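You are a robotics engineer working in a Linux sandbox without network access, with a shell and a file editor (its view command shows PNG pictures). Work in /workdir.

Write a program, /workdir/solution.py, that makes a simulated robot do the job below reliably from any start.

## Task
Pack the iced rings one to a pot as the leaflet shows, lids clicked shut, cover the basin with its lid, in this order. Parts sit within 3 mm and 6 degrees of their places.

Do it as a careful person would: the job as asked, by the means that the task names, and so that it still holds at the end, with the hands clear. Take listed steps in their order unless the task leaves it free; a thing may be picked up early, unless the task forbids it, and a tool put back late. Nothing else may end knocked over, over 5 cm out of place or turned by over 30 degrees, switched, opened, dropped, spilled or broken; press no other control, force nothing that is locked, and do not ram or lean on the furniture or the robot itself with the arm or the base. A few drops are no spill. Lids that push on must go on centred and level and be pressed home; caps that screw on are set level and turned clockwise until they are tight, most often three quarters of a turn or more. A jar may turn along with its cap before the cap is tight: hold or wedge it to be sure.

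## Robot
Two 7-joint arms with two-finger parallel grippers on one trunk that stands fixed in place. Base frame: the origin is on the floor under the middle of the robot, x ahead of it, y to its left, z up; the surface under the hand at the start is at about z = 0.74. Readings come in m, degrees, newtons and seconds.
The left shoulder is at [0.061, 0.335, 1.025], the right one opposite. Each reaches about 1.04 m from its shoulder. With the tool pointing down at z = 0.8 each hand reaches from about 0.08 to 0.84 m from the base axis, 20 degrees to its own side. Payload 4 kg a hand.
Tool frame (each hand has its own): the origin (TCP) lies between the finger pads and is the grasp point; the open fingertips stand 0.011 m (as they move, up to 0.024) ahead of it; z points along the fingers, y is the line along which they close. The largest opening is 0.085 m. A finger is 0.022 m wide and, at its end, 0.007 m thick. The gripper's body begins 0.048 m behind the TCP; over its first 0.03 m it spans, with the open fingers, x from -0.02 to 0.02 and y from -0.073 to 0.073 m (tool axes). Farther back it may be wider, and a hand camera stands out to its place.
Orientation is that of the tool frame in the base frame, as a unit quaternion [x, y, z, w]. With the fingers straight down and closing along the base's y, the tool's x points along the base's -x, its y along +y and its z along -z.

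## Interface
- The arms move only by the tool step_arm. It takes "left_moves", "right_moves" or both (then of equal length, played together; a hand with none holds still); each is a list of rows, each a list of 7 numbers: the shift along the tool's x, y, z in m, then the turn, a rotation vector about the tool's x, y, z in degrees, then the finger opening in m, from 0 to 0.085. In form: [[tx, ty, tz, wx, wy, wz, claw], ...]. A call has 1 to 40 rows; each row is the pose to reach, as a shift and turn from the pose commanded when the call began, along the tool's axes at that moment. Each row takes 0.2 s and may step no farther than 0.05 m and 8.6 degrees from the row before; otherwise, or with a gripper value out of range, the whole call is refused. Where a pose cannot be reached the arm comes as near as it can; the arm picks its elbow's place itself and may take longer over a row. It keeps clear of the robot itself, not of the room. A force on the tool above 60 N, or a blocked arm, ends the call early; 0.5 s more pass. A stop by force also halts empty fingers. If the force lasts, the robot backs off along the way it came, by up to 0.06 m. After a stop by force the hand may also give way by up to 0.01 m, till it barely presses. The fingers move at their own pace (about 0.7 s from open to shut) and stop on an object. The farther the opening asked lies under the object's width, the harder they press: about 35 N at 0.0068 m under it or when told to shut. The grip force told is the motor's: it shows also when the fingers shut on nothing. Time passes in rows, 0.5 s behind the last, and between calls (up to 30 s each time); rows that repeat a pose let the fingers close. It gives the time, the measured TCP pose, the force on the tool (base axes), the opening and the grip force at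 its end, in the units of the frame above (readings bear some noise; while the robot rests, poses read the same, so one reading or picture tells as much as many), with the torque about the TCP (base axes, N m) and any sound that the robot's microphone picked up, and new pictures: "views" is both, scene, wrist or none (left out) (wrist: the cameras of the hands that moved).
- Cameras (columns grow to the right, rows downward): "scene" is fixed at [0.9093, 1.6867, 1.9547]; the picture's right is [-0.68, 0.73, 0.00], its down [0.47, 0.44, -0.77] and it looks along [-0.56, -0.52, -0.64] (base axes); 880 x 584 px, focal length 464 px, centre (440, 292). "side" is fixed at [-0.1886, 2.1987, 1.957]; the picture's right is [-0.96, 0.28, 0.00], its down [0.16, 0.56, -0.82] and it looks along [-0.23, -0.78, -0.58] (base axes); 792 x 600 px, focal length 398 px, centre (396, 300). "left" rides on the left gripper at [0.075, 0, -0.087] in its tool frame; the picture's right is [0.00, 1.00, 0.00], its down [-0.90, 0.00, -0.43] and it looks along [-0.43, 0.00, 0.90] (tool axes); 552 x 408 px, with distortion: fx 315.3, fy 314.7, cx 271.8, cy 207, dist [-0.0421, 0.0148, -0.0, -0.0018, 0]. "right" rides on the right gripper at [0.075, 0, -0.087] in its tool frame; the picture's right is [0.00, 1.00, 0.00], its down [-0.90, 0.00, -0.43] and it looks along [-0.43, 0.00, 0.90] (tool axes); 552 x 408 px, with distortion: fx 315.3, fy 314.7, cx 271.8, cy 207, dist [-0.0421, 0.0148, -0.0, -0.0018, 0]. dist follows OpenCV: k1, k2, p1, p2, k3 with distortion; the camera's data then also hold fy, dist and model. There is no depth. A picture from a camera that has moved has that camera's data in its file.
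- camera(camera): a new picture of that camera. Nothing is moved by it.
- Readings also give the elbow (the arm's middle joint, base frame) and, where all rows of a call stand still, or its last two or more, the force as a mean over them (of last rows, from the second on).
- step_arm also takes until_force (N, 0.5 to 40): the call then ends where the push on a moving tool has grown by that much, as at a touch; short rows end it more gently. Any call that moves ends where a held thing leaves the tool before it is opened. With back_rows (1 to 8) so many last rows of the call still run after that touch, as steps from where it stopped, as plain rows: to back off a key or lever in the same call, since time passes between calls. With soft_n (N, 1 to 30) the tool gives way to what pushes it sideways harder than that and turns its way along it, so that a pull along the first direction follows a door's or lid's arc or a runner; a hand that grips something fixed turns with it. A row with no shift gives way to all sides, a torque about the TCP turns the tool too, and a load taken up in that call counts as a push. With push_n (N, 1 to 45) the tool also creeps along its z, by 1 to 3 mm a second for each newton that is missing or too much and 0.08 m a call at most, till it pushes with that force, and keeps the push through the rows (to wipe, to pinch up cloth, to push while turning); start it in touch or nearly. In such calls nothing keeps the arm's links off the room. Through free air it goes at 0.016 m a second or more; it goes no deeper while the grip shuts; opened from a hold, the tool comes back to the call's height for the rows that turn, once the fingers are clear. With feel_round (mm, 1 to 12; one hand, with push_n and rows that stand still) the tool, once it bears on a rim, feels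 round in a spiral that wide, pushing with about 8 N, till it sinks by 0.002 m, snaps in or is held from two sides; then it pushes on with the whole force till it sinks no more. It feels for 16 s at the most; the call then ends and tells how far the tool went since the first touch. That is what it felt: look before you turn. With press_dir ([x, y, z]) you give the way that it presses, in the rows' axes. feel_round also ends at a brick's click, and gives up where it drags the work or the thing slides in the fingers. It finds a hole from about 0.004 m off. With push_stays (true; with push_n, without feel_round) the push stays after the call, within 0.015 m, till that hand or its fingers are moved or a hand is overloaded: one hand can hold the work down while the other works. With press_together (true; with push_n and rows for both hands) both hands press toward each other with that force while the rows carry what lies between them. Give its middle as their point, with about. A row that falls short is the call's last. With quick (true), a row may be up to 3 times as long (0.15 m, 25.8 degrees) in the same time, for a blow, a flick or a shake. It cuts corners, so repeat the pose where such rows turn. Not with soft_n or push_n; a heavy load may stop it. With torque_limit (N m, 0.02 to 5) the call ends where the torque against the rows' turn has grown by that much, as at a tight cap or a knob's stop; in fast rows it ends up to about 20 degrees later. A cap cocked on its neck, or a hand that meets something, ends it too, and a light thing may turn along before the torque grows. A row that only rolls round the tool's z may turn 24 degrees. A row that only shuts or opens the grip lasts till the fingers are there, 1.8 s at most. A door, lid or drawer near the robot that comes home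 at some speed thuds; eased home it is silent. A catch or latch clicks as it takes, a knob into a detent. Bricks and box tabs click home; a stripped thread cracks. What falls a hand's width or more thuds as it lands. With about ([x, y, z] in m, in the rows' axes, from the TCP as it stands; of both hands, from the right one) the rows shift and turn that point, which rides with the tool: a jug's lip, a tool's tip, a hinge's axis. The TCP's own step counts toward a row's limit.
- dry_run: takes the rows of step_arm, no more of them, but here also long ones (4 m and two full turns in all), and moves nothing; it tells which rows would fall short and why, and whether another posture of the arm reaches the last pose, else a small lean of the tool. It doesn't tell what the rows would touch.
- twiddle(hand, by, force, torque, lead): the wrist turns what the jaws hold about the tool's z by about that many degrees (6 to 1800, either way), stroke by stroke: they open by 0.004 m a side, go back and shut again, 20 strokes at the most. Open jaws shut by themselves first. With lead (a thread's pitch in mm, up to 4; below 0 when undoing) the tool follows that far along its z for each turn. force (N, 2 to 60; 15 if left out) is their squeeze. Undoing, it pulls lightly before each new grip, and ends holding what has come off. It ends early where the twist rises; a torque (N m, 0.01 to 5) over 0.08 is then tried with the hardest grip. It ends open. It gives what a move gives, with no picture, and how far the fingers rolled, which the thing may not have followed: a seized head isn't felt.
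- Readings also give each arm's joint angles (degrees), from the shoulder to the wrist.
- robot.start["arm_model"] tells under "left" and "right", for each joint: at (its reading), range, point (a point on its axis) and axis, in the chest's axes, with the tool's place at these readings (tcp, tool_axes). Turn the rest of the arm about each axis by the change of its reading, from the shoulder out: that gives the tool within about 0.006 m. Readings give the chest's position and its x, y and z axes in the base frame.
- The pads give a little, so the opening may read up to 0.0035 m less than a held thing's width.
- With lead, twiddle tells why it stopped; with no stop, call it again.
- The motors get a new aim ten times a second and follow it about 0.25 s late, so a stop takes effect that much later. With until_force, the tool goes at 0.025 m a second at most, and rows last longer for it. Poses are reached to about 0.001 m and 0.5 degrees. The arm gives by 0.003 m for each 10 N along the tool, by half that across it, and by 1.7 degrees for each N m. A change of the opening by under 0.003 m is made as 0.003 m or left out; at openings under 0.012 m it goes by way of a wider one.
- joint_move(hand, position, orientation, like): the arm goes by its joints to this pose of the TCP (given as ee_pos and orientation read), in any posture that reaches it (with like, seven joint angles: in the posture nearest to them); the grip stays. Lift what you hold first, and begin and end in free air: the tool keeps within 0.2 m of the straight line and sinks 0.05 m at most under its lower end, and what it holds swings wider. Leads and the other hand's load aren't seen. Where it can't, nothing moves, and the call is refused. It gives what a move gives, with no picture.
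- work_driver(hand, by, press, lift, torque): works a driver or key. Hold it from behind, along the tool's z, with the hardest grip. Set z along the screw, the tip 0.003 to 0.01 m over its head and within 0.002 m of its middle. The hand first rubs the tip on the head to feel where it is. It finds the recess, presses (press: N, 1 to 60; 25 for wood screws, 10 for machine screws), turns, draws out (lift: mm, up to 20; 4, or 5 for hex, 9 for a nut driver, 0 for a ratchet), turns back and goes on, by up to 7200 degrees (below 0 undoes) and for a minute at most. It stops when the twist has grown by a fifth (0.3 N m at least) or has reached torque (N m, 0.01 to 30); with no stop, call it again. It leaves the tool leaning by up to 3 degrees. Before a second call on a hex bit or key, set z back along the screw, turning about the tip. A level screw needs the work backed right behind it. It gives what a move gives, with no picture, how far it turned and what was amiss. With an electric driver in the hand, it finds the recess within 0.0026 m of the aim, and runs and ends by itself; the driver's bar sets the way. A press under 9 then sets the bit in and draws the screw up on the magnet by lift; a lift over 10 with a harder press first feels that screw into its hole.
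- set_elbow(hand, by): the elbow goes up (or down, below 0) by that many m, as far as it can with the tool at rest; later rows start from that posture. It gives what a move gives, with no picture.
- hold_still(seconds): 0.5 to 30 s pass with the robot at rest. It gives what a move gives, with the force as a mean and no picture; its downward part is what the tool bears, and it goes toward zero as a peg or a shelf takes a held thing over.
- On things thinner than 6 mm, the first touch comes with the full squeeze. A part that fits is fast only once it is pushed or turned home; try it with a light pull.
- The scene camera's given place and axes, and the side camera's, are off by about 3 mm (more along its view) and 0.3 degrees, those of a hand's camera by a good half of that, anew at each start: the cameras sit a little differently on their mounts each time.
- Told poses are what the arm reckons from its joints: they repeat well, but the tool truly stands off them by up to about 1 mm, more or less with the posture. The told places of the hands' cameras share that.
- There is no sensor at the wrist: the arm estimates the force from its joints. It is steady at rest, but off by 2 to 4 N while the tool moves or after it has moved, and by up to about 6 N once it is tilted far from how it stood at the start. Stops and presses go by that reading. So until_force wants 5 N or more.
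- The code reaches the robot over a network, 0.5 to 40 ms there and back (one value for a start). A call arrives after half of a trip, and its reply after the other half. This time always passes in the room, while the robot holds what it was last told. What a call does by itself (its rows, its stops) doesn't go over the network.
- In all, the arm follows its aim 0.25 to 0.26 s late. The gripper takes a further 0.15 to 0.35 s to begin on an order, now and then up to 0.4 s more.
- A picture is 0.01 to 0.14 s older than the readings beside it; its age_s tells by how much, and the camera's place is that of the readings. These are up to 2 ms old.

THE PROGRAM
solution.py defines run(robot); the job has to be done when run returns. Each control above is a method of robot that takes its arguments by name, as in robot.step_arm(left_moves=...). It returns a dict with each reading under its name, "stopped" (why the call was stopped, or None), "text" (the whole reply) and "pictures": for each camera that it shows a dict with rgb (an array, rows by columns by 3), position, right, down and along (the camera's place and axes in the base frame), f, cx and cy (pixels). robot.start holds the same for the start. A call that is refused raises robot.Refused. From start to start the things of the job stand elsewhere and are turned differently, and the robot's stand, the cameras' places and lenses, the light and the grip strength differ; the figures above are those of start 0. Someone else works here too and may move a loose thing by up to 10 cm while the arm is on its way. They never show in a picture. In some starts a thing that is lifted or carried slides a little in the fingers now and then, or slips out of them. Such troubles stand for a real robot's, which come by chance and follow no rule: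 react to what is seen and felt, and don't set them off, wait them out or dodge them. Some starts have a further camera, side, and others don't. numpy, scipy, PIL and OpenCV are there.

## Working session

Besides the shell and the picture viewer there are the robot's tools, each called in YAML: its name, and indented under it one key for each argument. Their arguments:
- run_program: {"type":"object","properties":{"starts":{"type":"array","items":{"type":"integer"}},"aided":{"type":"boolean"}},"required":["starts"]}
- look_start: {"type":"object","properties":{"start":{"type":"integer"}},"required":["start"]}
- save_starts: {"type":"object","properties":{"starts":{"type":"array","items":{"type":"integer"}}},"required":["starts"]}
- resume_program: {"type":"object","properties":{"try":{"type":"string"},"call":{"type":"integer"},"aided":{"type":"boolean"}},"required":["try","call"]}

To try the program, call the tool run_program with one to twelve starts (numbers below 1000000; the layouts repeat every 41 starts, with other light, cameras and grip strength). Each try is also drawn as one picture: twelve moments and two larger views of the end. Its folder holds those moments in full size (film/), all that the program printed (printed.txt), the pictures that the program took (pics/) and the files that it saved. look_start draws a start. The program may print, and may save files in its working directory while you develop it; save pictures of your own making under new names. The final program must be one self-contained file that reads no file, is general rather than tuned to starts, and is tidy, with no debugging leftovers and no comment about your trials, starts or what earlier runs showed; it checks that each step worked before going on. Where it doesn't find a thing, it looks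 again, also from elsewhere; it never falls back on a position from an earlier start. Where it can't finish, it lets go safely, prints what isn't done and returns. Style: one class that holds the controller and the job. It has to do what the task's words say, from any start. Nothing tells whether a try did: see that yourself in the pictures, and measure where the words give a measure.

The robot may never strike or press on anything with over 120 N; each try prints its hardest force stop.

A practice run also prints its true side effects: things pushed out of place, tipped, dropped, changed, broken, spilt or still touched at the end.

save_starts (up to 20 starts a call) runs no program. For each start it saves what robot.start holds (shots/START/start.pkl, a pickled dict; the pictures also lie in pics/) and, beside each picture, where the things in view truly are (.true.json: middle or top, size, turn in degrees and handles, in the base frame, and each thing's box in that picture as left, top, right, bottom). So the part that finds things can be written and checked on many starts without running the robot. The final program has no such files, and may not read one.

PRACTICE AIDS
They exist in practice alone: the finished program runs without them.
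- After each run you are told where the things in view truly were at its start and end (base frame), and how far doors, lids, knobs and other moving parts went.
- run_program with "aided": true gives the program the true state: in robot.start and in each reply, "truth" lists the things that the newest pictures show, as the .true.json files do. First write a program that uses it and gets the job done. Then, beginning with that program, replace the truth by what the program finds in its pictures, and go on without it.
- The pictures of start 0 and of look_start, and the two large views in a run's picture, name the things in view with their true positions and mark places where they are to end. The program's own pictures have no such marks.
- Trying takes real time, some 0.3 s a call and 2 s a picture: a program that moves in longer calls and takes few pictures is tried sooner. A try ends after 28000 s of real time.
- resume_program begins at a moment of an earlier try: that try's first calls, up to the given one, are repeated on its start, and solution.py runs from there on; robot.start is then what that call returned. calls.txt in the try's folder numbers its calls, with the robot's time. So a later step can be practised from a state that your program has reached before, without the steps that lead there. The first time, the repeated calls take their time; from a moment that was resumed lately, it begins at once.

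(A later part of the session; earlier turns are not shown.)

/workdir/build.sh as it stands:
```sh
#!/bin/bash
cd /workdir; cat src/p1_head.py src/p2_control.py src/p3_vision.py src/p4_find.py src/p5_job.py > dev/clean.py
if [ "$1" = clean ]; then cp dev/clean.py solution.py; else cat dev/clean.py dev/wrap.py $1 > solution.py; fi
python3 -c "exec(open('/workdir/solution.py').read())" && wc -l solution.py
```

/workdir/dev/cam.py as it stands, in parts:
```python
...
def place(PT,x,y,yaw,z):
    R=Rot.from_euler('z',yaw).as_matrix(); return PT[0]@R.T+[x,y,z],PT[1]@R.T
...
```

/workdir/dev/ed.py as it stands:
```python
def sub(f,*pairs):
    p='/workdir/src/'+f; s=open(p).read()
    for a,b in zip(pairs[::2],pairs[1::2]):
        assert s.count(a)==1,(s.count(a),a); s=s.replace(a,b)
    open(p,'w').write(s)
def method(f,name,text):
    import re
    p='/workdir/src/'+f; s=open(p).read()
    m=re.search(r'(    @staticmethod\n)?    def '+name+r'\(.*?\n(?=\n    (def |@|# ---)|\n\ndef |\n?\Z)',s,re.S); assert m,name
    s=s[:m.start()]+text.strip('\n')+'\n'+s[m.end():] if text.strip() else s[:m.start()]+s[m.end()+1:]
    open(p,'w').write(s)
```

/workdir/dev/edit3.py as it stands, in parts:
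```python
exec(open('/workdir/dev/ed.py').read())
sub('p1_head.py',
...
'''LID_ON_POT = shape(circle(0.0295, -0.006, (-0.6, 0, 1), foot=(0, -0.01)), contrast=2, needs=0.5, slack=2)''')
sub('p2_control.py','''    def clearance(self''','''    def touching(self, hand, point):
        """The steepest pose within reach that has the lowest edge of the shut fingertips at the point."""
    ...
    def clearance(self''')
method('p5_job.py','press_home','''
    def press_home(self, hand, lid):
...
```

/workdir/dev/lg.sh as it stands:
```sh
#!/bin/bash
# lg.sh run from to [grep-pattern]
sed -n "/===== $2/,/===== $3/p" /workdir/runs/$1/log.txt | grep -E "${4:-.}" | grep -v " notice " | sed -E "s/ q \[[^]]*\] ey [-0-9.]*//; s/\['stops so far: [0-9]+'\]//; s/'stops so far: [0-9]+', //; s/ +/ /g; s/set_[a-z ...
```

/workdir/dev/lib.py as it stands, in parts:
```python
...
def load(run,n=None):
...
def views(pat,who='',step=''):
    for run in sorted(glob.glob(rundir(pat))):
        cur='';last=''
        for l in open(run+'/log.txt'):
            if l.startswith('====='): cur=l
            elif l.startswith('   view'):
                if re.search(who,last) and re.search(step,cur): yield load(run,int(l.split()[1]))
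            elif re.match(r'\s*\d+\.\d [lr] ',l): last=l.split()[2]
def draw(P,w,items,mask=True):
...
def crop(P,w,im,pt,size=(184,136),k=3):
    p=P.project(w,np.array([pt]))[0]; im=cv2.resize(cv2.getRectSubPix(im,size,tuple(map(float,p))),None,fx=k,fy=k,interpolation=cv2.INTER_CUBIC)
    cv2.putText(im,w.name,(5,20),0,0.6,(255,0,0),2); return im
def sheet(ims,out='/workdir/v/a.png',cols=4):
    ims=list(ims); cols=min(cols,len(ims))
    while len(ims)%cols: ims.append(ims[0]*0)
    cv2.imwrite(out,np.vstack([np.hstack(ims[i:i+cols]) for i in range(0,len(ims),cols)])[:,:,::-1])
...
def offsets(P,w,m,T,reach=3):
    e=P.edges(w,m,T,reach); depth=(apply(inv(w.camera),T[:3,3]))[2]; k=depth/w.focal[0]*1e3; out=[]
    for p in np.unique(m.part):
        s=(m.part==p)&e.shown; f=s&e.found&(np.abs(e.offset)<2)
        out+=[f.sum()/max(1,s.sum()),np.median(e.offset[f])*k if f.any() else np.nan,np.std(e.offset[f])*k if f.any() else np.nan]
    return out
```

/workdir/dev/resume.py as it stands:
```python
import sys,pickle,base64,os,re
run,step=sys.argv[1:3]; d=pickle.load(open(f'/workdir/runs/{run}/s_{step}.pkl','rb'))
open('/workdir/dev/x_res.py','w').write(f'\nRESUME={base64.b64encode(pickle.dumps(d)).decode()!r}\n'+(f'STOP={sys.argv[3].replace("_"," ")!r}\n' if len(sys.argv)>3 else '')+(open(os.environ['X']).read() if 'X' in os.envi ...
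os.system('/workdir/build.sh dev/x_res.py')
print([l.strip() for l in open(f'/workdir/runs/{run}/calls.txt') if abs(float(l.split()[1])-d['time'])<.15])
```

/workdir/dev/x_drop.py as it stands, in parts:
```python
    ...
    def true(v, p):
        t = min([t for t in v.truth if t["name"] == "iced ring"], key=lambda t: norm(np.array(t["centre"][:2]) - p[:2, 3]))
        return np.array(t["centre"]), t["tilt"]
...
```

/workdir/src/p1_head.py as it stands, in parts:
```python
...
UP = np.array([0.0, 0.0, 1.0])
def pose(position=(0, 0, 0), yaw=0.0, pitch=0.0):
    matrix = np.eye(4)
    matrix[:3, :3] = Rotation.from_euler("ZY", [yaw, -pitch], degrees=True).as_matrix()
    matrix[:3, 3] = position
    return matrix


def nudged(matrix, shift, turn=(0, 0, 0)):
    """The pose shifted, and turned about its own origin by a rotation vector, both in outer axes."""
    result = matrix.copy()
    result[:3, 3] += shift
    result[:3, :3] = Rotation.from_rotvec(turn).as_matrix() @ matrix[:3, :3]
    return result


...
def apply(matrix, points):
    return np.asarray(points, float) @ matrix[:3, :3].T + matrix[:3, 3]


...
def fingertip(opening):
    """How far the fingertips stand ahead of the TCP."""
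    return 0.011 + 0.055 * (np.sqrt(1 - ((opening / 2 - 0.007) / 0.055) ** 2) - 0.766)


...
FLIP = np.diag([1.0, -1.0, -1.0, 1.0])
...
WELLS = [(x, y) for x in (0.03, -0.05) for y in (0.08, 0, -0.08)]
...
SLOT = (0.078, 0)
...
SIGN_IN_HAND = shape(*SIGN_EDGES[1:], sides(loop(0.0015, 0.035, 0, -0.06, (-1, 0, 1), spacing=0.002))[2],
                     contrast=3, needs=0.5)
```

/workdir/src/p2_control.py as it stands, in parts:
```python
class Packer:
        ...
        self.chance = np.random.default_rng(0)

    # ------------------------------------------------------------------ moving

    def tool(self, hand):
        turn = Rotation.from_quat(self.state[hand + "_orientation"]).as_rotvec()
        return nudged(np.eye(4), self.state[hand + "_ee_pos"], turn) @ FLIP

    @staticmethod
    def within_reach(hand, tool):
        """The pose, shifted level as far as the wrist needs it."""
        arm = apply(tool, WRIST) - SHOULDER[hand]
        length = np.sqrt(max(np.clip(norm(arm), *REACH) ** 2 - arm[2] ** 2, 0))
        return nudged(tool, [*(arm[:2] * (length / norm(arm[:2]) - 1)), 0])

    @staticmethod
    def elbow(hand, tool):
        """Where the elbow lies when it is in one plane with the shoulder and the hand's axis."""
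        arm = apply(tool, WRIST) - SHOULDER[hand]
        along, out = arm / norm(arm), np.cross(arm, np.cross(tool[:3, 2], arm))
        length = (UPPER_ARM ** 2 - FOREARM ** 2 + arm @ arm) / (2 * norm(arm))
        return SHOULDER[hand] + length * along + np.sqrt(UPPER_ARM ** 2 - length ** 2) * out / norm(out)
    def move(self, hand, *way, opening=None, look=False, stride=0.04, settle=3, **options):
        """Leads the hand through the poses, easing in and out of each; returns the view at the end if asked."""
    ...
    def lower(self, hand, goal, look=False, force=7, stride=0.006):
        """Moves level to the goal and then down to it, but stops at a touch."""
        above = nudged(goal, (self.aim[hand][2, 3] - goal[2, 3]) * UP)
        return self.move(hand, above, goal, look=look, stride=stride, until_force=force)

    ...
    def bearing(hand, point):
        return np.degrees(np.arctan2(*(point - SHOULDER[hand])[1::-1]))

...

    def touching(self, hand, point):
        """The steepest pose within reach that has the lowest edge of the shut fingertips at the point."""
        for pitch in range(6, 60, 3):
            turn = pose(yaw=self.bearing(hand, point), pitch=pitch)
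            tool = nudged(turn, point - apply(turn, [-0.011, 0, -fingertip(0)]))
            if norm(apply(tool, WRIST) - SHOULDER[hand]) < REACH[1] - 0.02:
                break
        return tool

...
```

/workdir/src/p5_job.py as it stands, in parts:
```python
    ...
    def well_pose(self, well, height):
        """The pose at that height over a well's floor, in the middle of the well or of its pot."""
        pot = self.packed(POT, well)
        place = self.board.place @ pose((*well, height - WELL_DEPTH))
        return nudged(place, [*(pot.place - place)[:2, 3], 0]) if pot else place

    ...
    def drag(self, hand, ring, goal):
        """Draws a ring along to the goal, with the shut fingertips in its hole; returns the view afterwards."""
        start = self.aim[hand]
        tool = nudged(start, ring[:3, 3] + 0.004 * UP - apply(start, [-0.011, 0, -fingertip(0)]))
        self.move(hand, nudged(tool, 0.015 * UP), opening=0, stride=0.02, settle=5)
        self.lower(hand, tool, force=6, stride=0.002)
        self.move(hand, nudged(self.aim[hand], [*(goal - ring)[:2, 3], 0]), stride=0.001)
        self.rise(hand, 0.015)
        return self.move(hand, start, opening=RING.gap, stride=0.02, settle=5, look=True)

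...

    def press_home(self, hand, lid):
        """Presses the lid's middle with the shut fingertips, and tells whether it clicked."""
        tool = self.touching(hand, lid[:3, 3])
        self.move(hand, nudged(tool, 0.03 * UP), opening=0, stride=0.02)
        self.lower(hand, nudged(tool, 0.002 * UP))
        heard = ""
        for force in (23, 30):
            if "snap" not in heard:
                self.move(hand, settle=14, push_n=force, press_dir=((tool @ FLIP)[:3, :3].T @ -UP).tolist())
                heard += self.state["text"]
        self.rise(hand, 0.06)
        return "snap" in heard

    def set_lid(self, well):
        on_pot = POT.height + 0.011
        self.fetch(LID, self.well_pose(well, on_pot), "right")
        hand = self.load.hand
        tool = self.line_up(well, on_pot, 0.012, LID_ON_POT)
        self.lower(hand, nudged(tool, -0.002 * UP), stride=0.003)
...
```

View /workdir/v/a.png

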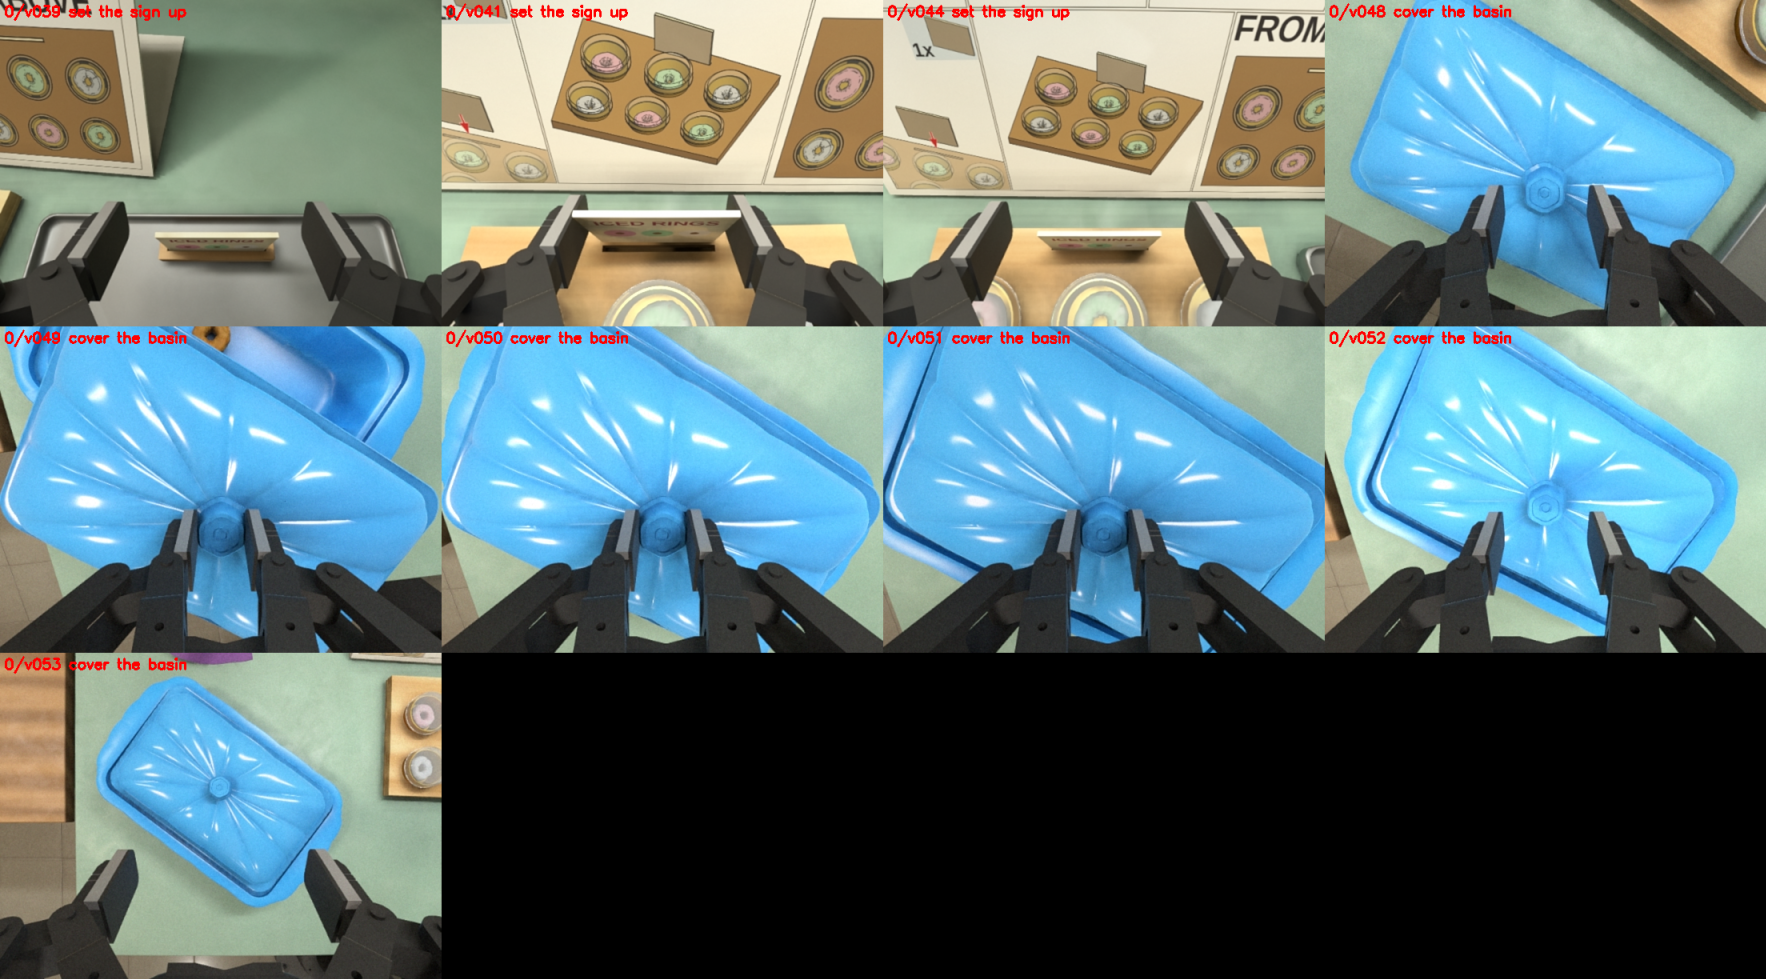

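```bash
cd /workdir; cat > dev/c1.py <<'E'
exec(open('/workdir/dev/lib.py').read())
for n in range(44,54):
    P,w=load('016_start0',n); print(n,len(w.truth),[(t['name'],t['centre'],t['yaw'],t['tilt'],t['foot_top_z']) for t in w.truth if t['name'] not in('biscuit pot','iced ring','pot lid','filling board')])
import collections
c=collections.Counter()
for f in glob.glob('/workdir/shots/*/pics/*.true.json')+glob.glob('/workdir/shots/*/*.true.json'):
    import json; t=json.load(open(f)); t=t['things'] if isinstance(t,dict) else t
    for x in t:
        c[x['name']]+=1
        if c[x['name']]==1 and x['name'] not in('biscuit pot','iced ring','pot lid','filling board'): print(f,x)
print(c)
d=pickle.load(open(glob.glob('/workdir/shots/*/start.pkl')[0],'rb')); print([j['range'] for j in d['arm_model']['left']['joints']] if 'joints' in d['arm_model']['left'] else d['arm_model']['left'].keys())
E
python3 dev/c1.py | cut -c1-330
```

```text
44 16 [('flavour sign', [0.756, 0.085, 0.777], -92.0, 0, [0.747, 0.807])]
45 16 [('flavour sign', [0.756, 0.085, 0.777], -92.0, 0, [0.747, 0.807])]
46 16 [('flavour sign', [0.756, 0.085, 0.777], -92.0, 0, [0.747, 0.807])]
47 16 [('flavour sign', [0.756, 0.085, 0.777], -92.0, 0, [0.747, 0.807])]
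48 16 [('flavour sign', [0.756, 0.085, 0.777], -92.0, 0, [0.747, 0.807])]
49 16 [('flavour sign', [0.756, 0.085, 0.777], -92.0, 0, [0.747, 0.807])]
50 16 [('flavour sign', [0.756, 0.085, 0.777], -92.0, 0, [0.747, 0.807])]
51 16 [('flavour sign', [0.756, 0.085, 0.777], -92.0, 0, [0.747, 0.807])]
52 16 [('flavour sign', [0.756, 0.085, 0.777], -92.0, 0, [0.747, 0.807])]
53 16 [('flavour sign', [0.756, 0.085, 0.777], -92.0, 0, [0.747, 0.807])]
/workdir/shots/3/pics/000_side.true.json {'name': 'flavour sign', 'centre': [0.72, -0.285, 0.774], 'size': [0.07, 0.003, 0.06], 'yaw': -95.0, 'tilt': 0, 'foot_top_z': [0.744, 0.804], 'box': [127, 127, 138, 143]}
Counter({'biscuit pot': 960, 'iced ring': 960, 'pot lid': 320, 'filling board': 160, 'flavour sign': 160})
dict_keys(['at', 'range', 'point', 'axis', 'slides', 'tcp', 'tool_axes'])
```

```bash
cd /workdir; cat > dev/c2.py <<'E'
exec(open('/workdir/dev/lib.py').read())
k=0
for f in sorted(glob.glob('/workdir/runs/0*/*.pkl')):
    if '/s_' in f: continue
    d=pickle.load(open(f,'rb')); d=d.get('state',d) if isinstance(d,dict) else {}
    t=d.get('truth') or []; t=t['things'] if isinstance(t,dict) else t
    x=[(a['name'],a['centre'],a['size'],a['foot_top_z']) for a in t if a['name'] not in('biscuit pot','iced ring','pot lid','filling board','flavour sign')]
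    if x and k<4: print(f,len(t),list(d.get('pictures',{})),x); k+=1
d=pickle.load(open(glob.glob('/workdir/shots/*/start.pkl')[0],'rb')); print(d['arm_model']['left']['range'])
E
python3 dev/c2.py | cut -c1-420; grep -l "wide blue" runs/*/printed.txt runs/*/log.txt pics/* -r start0 2>/dev/null | head; grep -h "wide blue" runs/*/printed.txt | head -3 | cut -c1-300
```

```text
/workdir/runs/010_start23/l_cal0.pkl 16 ['left'] [('shallow blue basin', [0.639, 0.484, 0.769], [0.203, 0.33, 0.058], [0.74, 0.798]), ('wide blue lid', [0.559, 0.135, 0.764], [0.27, 0.168, 0.048], [0.74, 0.788])]
/workdir/runs/010_start23/l_cal1.pkl 16 ['left'] [('shallow blue basin', [0.639, 0.484, 0.769], [0.203, 0.33, 0.058], [0.74, 0.798]), ('wide blue lid', [0.559, 0.135, 0.764], [0.27, 0.168, 0.048], [0.74, 0.788])]
/workdir/runs/010_start23/l_cal2.pkl 16 ['left'] [('shallow blue basin', [0.639, 0.484, 0.769], [0.203, 0.33, 0.058], [0.74, 0.798]), ('wide blue lid', [0.559, 0.135, 0.764], [0.27, 0.168, 0.048], [0.74, 0.788])]
/workdir/runs/010_start23/l_cal3.pkl 16 ['left'] [('shallow blue basin', [0.639, 0.484, 0.769], [0.203, 0.33, 0.058], [0.74, 0.798]), ('wide blue lid', [0.559, 0.135, 0.764], [0.27, 0.168, 0.048], [0.74, 0.788])]
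[[-175.0, 175.0], [-126.0, 126.0], [-175.0, 175.0], [2.0, 145.0], [-175.0, 175.0], [-117.0, 117.0], [-175.0, 175.0]]
```

```bash
cd /workdir; cat > dev/edit4.py <<'E'
exec(open('/workdir/dev/ed.py').read())
method('p2_control.py','touching','''
    @staticmethod
    def touching(tool, point):
        """The pose shifted so that the lowest edge of the shut fingertips is at the point."""
        return nudged(tool, point - apply(tool, [-0.011, 0, -fingertip(0)]))
''')
method('p5_job.py','press_home','''
    def press_home(self, hand, lid):
        """Presses the lid's middle with the shut fingertips, and tells whether it clicked.

        The arm yields outwards under the load, so it aims a little inwards to push straight down.
        """
        tool = self.touching(self.aim[hand], lid[:3, 3])
        self.move(hand, nudged(tool, 0.02 * UP), opening=0, stride=0.02, settle=5)
        self.lower(hand, nudged(tool, 0.002 * UP))
        down = apply(pose(yaw=self.bearing(hand, lid[:3, 3]), pitch=-11), -UP)
        heard = ""
        for force in (23, 30):
            if "snap" not in heard:
                self.move(hand, settle=14, push_n=force, press_dir=(down @ (tool @ FLIP)[:3, :3]).tolist())
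                heard += self.state["text"]
        self.move(hand, nudged(self.aim[hand], -0.06 * down), stride=0.02)
        return "snap" in heard
''')
sub('p5_job.py','''tool = nudged(start, ring[:3, 3] + 0.004 * UP - apply(start, [-0.011, 0, -fingertip(0)]))''','''tool = self.touching(start, ring[:3, 3] + 0.006 * UP)''')
E
python3 dev/edit4.py; python3 dev/resume.py 015_start0 shut_pot_1 set_the_sign_up
```

```text
1060 solution.py
['160 496.1 s step_arm']
```

resume_program:
  try: "015_start0"
  call: 160
  aided: true

```text
start 0: the program ran to its end; ended at 750 s after 94 calls; force stops 0; side effects: none; picture: runs/017_start0/film.png
truly, at the start (base frame, m): filling board middle [0.67, 0.081, 0.748], turned -92.0 degrees; biscuit pot middle [0.424, -0.135, 0.756], turned -88.0 degrees; iced ring middle [0.552, 0.472, 0.75], turned 143.0 degrees; biscuit pot middle [0.427, -0.221, 0.756], turned -88.0 degrees; iced ring middle [0.663, 0.519, 0.75], turned -167.0 degrees; biscuit pot middle [0.43, -0.307, 0.756], turned -88.0 degrees; iced ring middle [0.584, 0.514, 0.75], turned -117.0 degrees; biscuit pot middle [0.503, -0.132, 0.756], turned -88.0 degrees; iced ring middle [0.569, 0.395, 0.75], turned -67.0 degrees; biscuit pot middle [0.506, -0.218, 0.756], turned -88.0 degrees; iced ring middle [0.615, 0.555, 0.75], turned -17.0 degrees; biscuit pot middle [0.509, -0.304, 0.756], turned -88.0 degrees; iced ring middle [0.6, 0.436, 0.75], turned 33.0 degrees; flavour sign middle [0.727, -0.211, 0.774], turned -88.0 degrees; pot lid middle [0.582, -0.13, 0.752], turned -88.0 degrees; pot lid middle [0.585, -0.216, 0.752], turned -88.0 degrees
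truly, at the end (base frame, m): filling board middle [0.671, 0.082, 0.748], turned -92.0 degrees; biscuit pot middle [0.624, 0.164, 0.759], turned -100.0 degrees; iced ring middle [0.705, 0.162, 0.758], turned 159.0 degrees; biscuit pot middle [0.62, 0.084, 0.759], turned -20.0 degrees; iced ring middle [0.617, 0.005, 0.758], turned 138.0 degrees; biscuit pot middle [0.616, 0.004, 0.759], turned -60.0 degrees; iced ring middle [0.696, 0.001, 0.758], turned -118.0 degrees; biscuit pot middle [0.705, 0.161, 0.759], turned -71.0 degrees; iced ring middle [0.625, 0.166, 0.758], turned -111.0 degrees; biscuit pot middle [0.701, 0.081, 0.759], turned -59.0 degrees; iced ring middle [0.619, 0.086, 0.758], turned -123.0 degrees; biscuit pot middle [0.697, 0.001, 0.759], turned -52.0 degrees; iced ring middle [0.701, 0.082, 0.758], turned 15.0 degrees; flavour sign middle [0.727, -0.211, 0.774], turned -88.0 degrees; pot lid middle [0.62, 0.084, 0.775], turned -100.0 degrees; pot lid middle [0.701, 0.082, 0.775], turned -61.0 degrees
The job is done.
```

```bash
cd /workdir; dev/lg.sh 017_start0 "shut pot 1" "set the sign" "=====|press_home n1[04]|press_home n[78]|press_home>lower|LID_ON_POT set" | sed -E 's/ w 0.0 [0-9.]+//; s/err \[.*\] top/top/; s/ok sup//' | cut -c1-150
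```

```text
===== shut pot 1 0
 fit LID_ON_POT set_lid  1.00 sh 1.00 [0.7038 0.1614 0.783 ] y-2.3 d [0.3 0.2 0. ] top 0.76 tilt 0
 531.4 r press_home>lower n9 p [0.6999 0.1588 0.8102] y37 pi36 e [ 0. 0.3 -0.2] 0.0 F [-1.8, 1.1, -0.2] 
 534.6 r press_home n14 p [0.6997 0.1576 0.8064] y37 pi38 e [-0.2 -1. -3.9] 1.8 F [-5.7, -3.7, 24.5] ['heard: snap']
 536.8 r press_home n8 p [0.7058 0.163 0.838 ] y37 pi36 e [ -3. -1.6 -27.3] 1.8 F [-1.9, 2.9, -2.1] 
 fit LID_ON_POT set_lid  1.00 sh 1.00 [0.7041 0.161 0.783 ] y-2.3 d [ 0.3 -0.1 0. ] top 0.76 tilt 0
===== shut pot 2 47
 fit LID_ON_POT set_lid  1.00 sh 1.00 [0.7002 0.0817 0.783 ] y-2.4 d [0.4 0.4 0. ] top 0.783 tilt 0
 572.3 r press_home>lower n9 p [0.696 0.0782 0.8105] y38 pi36 e [-0.3 -0.6 0.1] 0.2 F [-1.7, 1.3, 0.9] 
 575.6 r press_home n14 p [0.6967 0.0779 0.8076] y38 pi38 e [ 0.5 -0.6 -2.8] 1.7 F [-7.1, -3.2, 25.4] 
 578.9 r press_home n14 p [0.6965 0.0779 0.8074] y38 pi38 e [-0.2 0. -0.2] 0.5 F [-7.8, -4.3, 32.3] 
 581.0 r press_home n8 p [0.7017 0.0822 0.8344] y38 pi36 e [ -4.5 -2. -32. ] 1.9 F [-1.5, 0.7, -2.2] 
 fit LID_ON_POT set_lid  1.00 sh 1.00 [0.7002 0.0818 0.783 ] y-2.4 d [0.4 0.4 0. ] top 0.783 tilt 0
===== shut pot 3 98
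 fit LID_ON_POT set_lid  1.00 sh 1.00 [0.6969 0.0022 0.783 ] y-2.3 d [0.3 0.4 0. ] top 0.783 tilt 0
 613.5 r press_home>lower n9 p [ 0.6934 -0.0001 0.8105] y27 pi36 e [ 0.8 -0.1 0.1] 0.2 F [-1.7, 1.1, -0.9] 
 616.8 r press_home n14 p [ 0.6933 -0.0006 0.8074] y27 pi38 e [ 0.4 -0.6 -3.1] 1.7 F [-4.6, -2.7, 24.5] 
 620.1 r press_home n14 p [ 0.6934 -0.0007 0.8072] y27 pi38 e [ 0.1 -0.1 -0.2] 0.5 F [-7.2, -4.3, 32.3] 
 622.2 r press_home n8 p [0.6986 0.0032 0.8371] y27 pi36 e [ -4.9 -1.5 -29.1] 1.9 F [-3.0, 0.0, -1.7] 
 fit LID_ON_POT set_lid  1.00 sh 1.00 [0.6972 0.0021 0.783 ] y-2.3 d [0.3 0.5 0. ] top 0.783 tilt 0
===== shut pot 4 145
 fit LID_ON_POT set_lid  1.00 sh 1.00 [0.6233 0.1644 0.783 ] y-2.3 d [-0.2 -0.2 0. ] top 0.783 tilt 0
 658.4 r press_home>lower n9 p [0.6192 0.1617 0.8101] y38 pi36 e [-0.1 0.3 -0.3] 0.2 F [-1.6, 1.2, -1.6] 
 661.7 r press_home n14 p [0.6194 0.1611 0.8062] y38 pi38 e [ 0.2 -0.4 -4.1] 1.8 F [-6.1, -3.1, 25.0] ['heard: snap']
 663.8 r press_home n8 p [0.6244 0.1665 0.84 ] y38 pi36 e [ -3.6 -2.2 -25.1] 1.8 F [-1.6, 1.7, -1.0] 
 fit LID_ON_POT set_lid  1.00 sh 1.00 [0.6233 0.1646 0.783 ] y-2.3 d [ 0.1 -0.1 0. ] top 0.783 tilt 0
===== shut pot 5 189
 fit LID_ON_POT set_lid  1.00 sh 1.00 [0.6197 0.0836 0.783 ] y-2.4 d [ 0. -0. 0.] top 0.783 tilt 0
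 697.8 r press_home>lower n9 p [0.6159 0.0803 0.8101] y38 pi36 e [ 0.2 -0.1 -0.3] 0.1 F [-2.0, 1.4, -0.6] 
 701.1 r press_home n14 p [0.6165 0.0806 0.8075] y38 pi38 e [ 0.7 0.2 -2.8] 2.0 F [-4.8, -2.1, 24.0] 
 704.4 r press_home n14 p [0.6165 0.0807 0.8073] y38 pi39 e [ 0. 0.1 -0.2] 0.6 F [-6.8, -4.6, 32.4] 
 706.5 r press_home n8 p [0.6217 0.0848 0.8376] y38 pi37 e [ -4. -2.7 -28.7] 1.9 F [-1.8, 2.0, -1.3] 
 fit LID_ON_POT set_lid  1.00 sh 1.00 [0.6196 0.0847 0.783 ] y-2.4 d [-0. 0. 0.] top 0.783 tilt 0
===== shut pot 6 230
 fit LID_ON_POT set_lid  1.00 sh 1.00 [0.6166 0.0042 0.783 ] y-2.4 d [ 0.5 -0.2 0. ] top 0.783 tilt 0
 743.3 r press_home>lower n9 p [0.6121 0.0016 0.81 ] y28 pi36 e [-0.2 -0.4 -0.4] 0.0 F [-1.9, 1.3, 0.0] 
 746.6 r press_home n14 p [0.6131 0.0023 0.8063] y28 pi37 e [ 0.9 0.5 -4. ] 1.6 F [-5.7, -1.9, 24.2] ['heard: snap']
 748.7 r press_home n8 p [0.6198 0.0063 0.8445] y28 pi36 e [ -3.1 -2. -20.7] 1.6 F [-2.1, 0.5, -0.8] 
 fit LID_ON_POT set_lid  1.00 sh 1.00 [0.6162 0.0042 0.783 ] y-2.4 d [ 0.4 -0.1 0. ] top 0.783 tilt 0
```

```bash
cd /workdir; dev/lg.sh 017_start0 "shut pot 2" "shut pot 3" "release|view" | tail -5 | cut -c1-120; awk '$2>562 && $2<573' runs/017_start0/calls.txt; cat > dev/l2.py <<'E'
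exec(open('/workdir/dev/lib.py').read())
ims=[]
for run in ('016_start0','017_start0'):
  for P,w in views(run,'release>rise','shut'):
    well=WELLS[int(w.step[-1])-1]; T=P.well_pose(well,.036)
    ims.append(crop(P,w,w.rgb,T[:3,3],(140,130),2))
sheet(ims,cols=6)
E
python3 dev/l2.py
```

```text
 view 11
 566.3 r release n4 p [0.6981 0.0802 0.7924] y38 pi36 e [-0.3 -0. -0.3] 0.0 F [-2.0, 1.6, -0.8] w 0.0704 0.1 ['heard: sn
 568.2 r release>rise n7 p [0.699 0.0802 0.8368] y38 pi36 e [ 0.7 -0. -0.8] 0.0 F [-1.9, 1.9, -1.5] w 0.0704 0.0 
 view 12
 view 13
184 565.0 s step_arm
185 566.3 s step_arm
186 568.2 s step_arm
187 570.0 s step_arm
188 572.3 s step_arm
```

View /workdir/v/a.png

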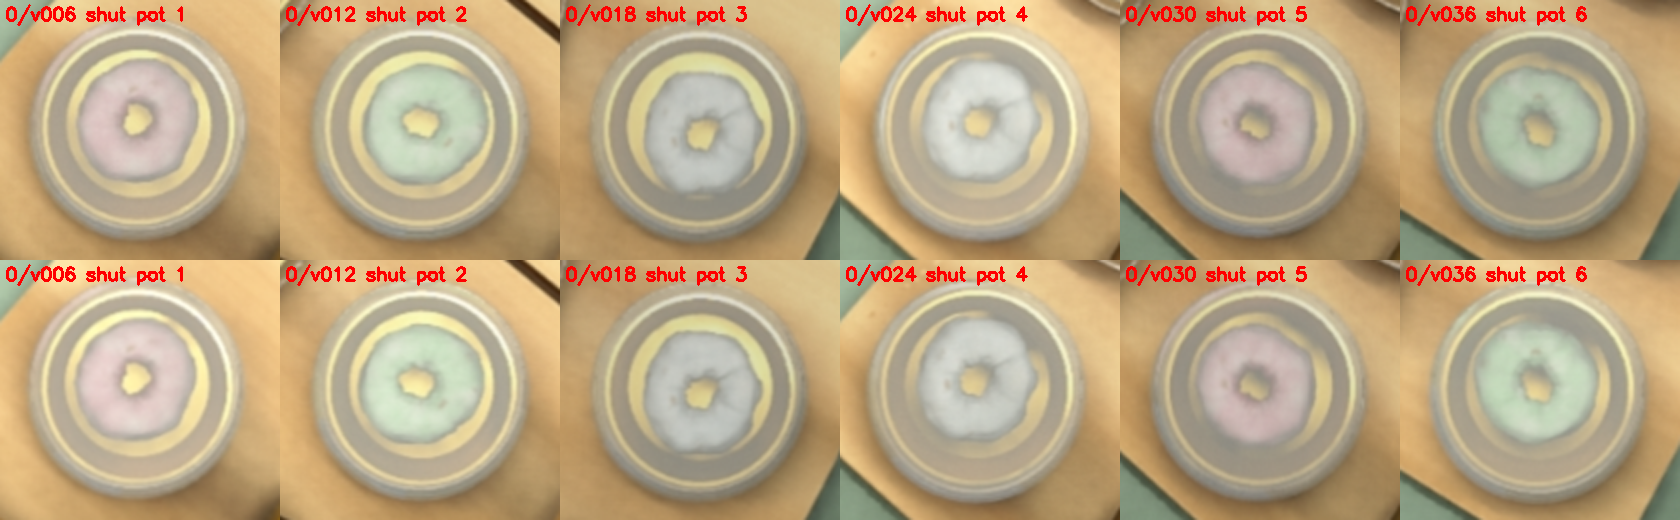

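```bash
cd /workdir; for r in 015 016 017; do echo $r; grep -E "===== shut|heard" runs/${r}_start0/log.txt | sed -E 's/ p \[[^]]*\].* F / F /; s/ q \[.*ey [-0-9.]*//' | cut -c1-130; done; grep -h -E "^r t|heard" runs/008_start0/printed.txt | tail -22 | cut -c1-125
```

```text
015
===== shut pot 1 382
016
===== shut pot 1 0
 535.5 r set_lid>press_home n14 F [-8.4, -3.9, 23.0] w 0.0 24.8 ['heard: snap']
===== shut pot 2 31
 567.5 r set_lid>release n3 F [-1.6, 0.5, -0.9] w 0.0704 0.1 ['heard: snap']
===== shut pot 3 65
 621.6 r set_lid>press_home n14 F [-6.2, -2.8, 23.4] w 0.0 24.9 ['heard: snap']
===== shut pot 4 94
 662.5 r set_lid>press_home n14 F [-7.7, -3.4, 22.3] w 0.0 25.3 ['heard: snap']
===== shut pot 5 124
 696.1 r set_lid>release n4 F [-1.1, 1.0, -0.3] w 0.0701 0.1 ['heard: snap']
===== shut pot 6 161
 755.4 r set_lid>press_home n14 F [-7.1, -1.8, 23.0] w 0.0 24.6 ['heard: snap']
017
===== shut pot 1 0
 534.6 r set_lid>press_home n14 F [-5.7, -3.7, 24.5] w 0.0 25.0 ['heard: snap']
===== shut pot 2 47
 566.3 r set_lid>release n4 F [-2.0, 1.6, -0.8] w 0.0704 0.1 ['heard: snap']
===== shut pot 3 98
 607.5 r set_lid>release n4 F [-1.4, 1.2, 0.3] w 0.0704 0.1 ['heard: snap']
===== shut pot 4 145
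 661.7 r set_lid>press_home n14 F [-6.1, -3.1, 25.0] w 0.0 25.1 ['heard: snap']
===== shut pot 5 189
 691.8 r set_lid>release n4 F [-2.3, 1.3, -2.0] w 0.0701 0.1 ['heard: snap']
===== shut pot 6 230
 746.6 r set_lid>press_home n14 F [-5.7, -1.9, 24.2] w 0.0 24.6 ['heard: snap']
r t 90.3 p [0.6166 0.0028 0.8289] err [ 0.6 -0.3  0.1] ang 0.32 F [-1.8, 1.3, -0.8] w 0.0 28.3 q [ 28  43  -8  95  37  15 -41
r t 91.4 p [0.6158 0.0032 0.8127] err [-0.2  0.1 -0.1] ang 0.5 F [-1.3, 1.0, -1.5] w 0.0 28.4 q [ 29  45  -5  96  38  11 -42]
r t 92.9 p [0.6163 0.0039 0.8103] err [ 0.5  0.7 -0.4] ang 0.36 F [-1.9, 1.2, -1.1] w 0.0 28.3 q [ 30  45  -4  96  38  11 -43
r t 94.4 p [0.6161 0.0035 0.809 ] err [-0.2 -0.4  0.7] ang 0.37 F [-2.0, 2.3, 0.4] w 0.0 24.5 q [ 30  45  -5  96  38  12 -42]
r t 95.9 p [0.6161 0.0033 0.8088] err [ 0.  -0.2  1.8] ang 0.47 F [-2.0, 1.6, 2.5] w 0.0 25.4 q [ 29  45  -5  96  38  11 -42]
r t 97.4 p [0.6164 0.0036 0.8086] err [0.3 0.3 1.8] ang 0.37 F [-2.8, 0.9, 5.6] w 0.0 24.6 q [ 30  45  -4  96  38  11 -43]  
r t 98.9 p [0.6166 0.0033 0.8085] err [ 0.2 -0.3  1.9] ang 0.4 F [-2.7, 1.1, 7.6] w 0.0 24.7 q [ 30  45  -4  96  38  11 -43] 
r t 100.5 p [0.6167 0.0035 0.8084] err [0.1 0.2 1.9] ang 0.27 F [-3.5, 0.6, 10.2] w 0.0 24.7 q [ 30  45  -5  96  38  11 -42] 
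r t 102.0 p [0.6168 0.0036 0.8083] err [0.1 0.1 1.9] ang 0.37 F [-4.0, 0.4, 11.4] w 0.0 24.8 q [ 30  45  -4  96  38  11 -42] 
r t 103.5 p [0.6169 0.004  0.8082] err [0.1 0.4 1.9] ang 0.37 F [-5.3, -0.7, 14.9] w 0.0 25.4 q [ 30  46  -4  96  38  12 -43]
r t 105.0 p [0.6172 0.0041 0.8077] err [0.3 0.1 1.5] ang 0.3 F [-5.9, -1.4, 17.0] w 0.0 25.0 q [ 30  46  -5  96  38  12 -42] 
r t 106.5 p [0.6172 0.0037 0.8071] err [ 0.  -0.4  1.4] ang 0.36 F [-7.5, -2.4, 19.1] w 0.0 24.4 q [ 29  46  -5  96  38  11 -
r t 108.0 p [0.6173 0.0041 0.807 ] err [0.1 0.4 1.9] ang 0.33 F [-6.6, -2.5, 21.4] w 0.0 24.7 q [ 30  46  -4  96  38  10 -43]
r t 109.5 p [0.6176 0.0041 0.807 ] err [0.3 0.  2. ] ang 0.12 F [-8.4, -2.9, 24.1] w 0.0 25.6 q [ 30  46  -5  96  38  11 -42]
r t 111.1 p [0.6176 0.0042 0.8069] err [0.  0.1 1.9] ang 0.15 F [-9.0, -4.0, 26.9] w 0.0 24.3 q [ 30  46  -4  96  38  11 -42]
r t 112.6 p [0.6178 0.0047 0.807 ] err [0.2 0.5 2.1] ang 0.31 F [-10.1, -4.6, 29.7] w 0.0 24.7 q [ 30  46  -4  96  38  11 -42
r t 113.9 p [0.6164 0.0034 0.8252] err [ -1.4  -1.3 -21.8] ang 1.29 F [-1.7, 0.9, -1.7] w 0.0 28.0 q [ 27  44  -9  94  36  16
```

```bash
cd /workdir; cat > dev/s1.py <<'E'
exec(open('/workdir/dev/lib.py').read())
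ims=[]
for n in (41,42):
    P,w=load('016_start0',n); T=w.tool@P.load.held
    ims.append(crop(P,w,draw(P,w,[(SIGN_IN_HAND,T)] if n==41 else [],False),apply(T,[0,0,-.02]),(260,100),3))
    print(offsets(P,w,SIGN_IN_HAND,T),apply(inv(T),w.camera[:3,3]))
P,w=load('016_start0',44); T=P.board.place@pose((*SLOT,.05)); ims.append(crop(P,w,w.rgb,apply(T,[0,0,-.02]),(260,100),3))
P,w=load('016_start0',43); ims.append(crop(P,w,w.rgb,apply(T,[0,0,-.02]),(260,100),3))
a=np.vstack([np.hstack(ims[:2]),np.hstack(ims[2:])])
P,w=load('016_start0',53); T=P.basin.place
b=crop(P,w,w.rgb,T[:3,3],(390,310),2)
P,w=load('016_start0',52); c=cv2.resize(w.rgb,(780,620))
sheet([np.vstack([a,np.hstack([b,c])])])
E
python3 dev/s1.py
```

```text
[np.float64(0.0), nan, nan, np.float64(1.0), np.float64(0.4146495938516684), np.float64(0.047271615891565005), np.float64(0.0), nan, nan, np.float64(0.4), np.float64(-0.0723533404663723), np.float64(0.05030397959948511)] [-0.0289 -0.0014  0.1018]
[np.float64(0.0), nan, nan, np.float64(1.0), np.float64(0.3120685839195752), np.float64(0.05568607980980753), np.float64(0.0), nan, nan, np.float64(0.4), np.float64(-0.11647537156676536), np.float64(0.11133275222450828)] [-0.0289 -0.0012  0.1019]
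```

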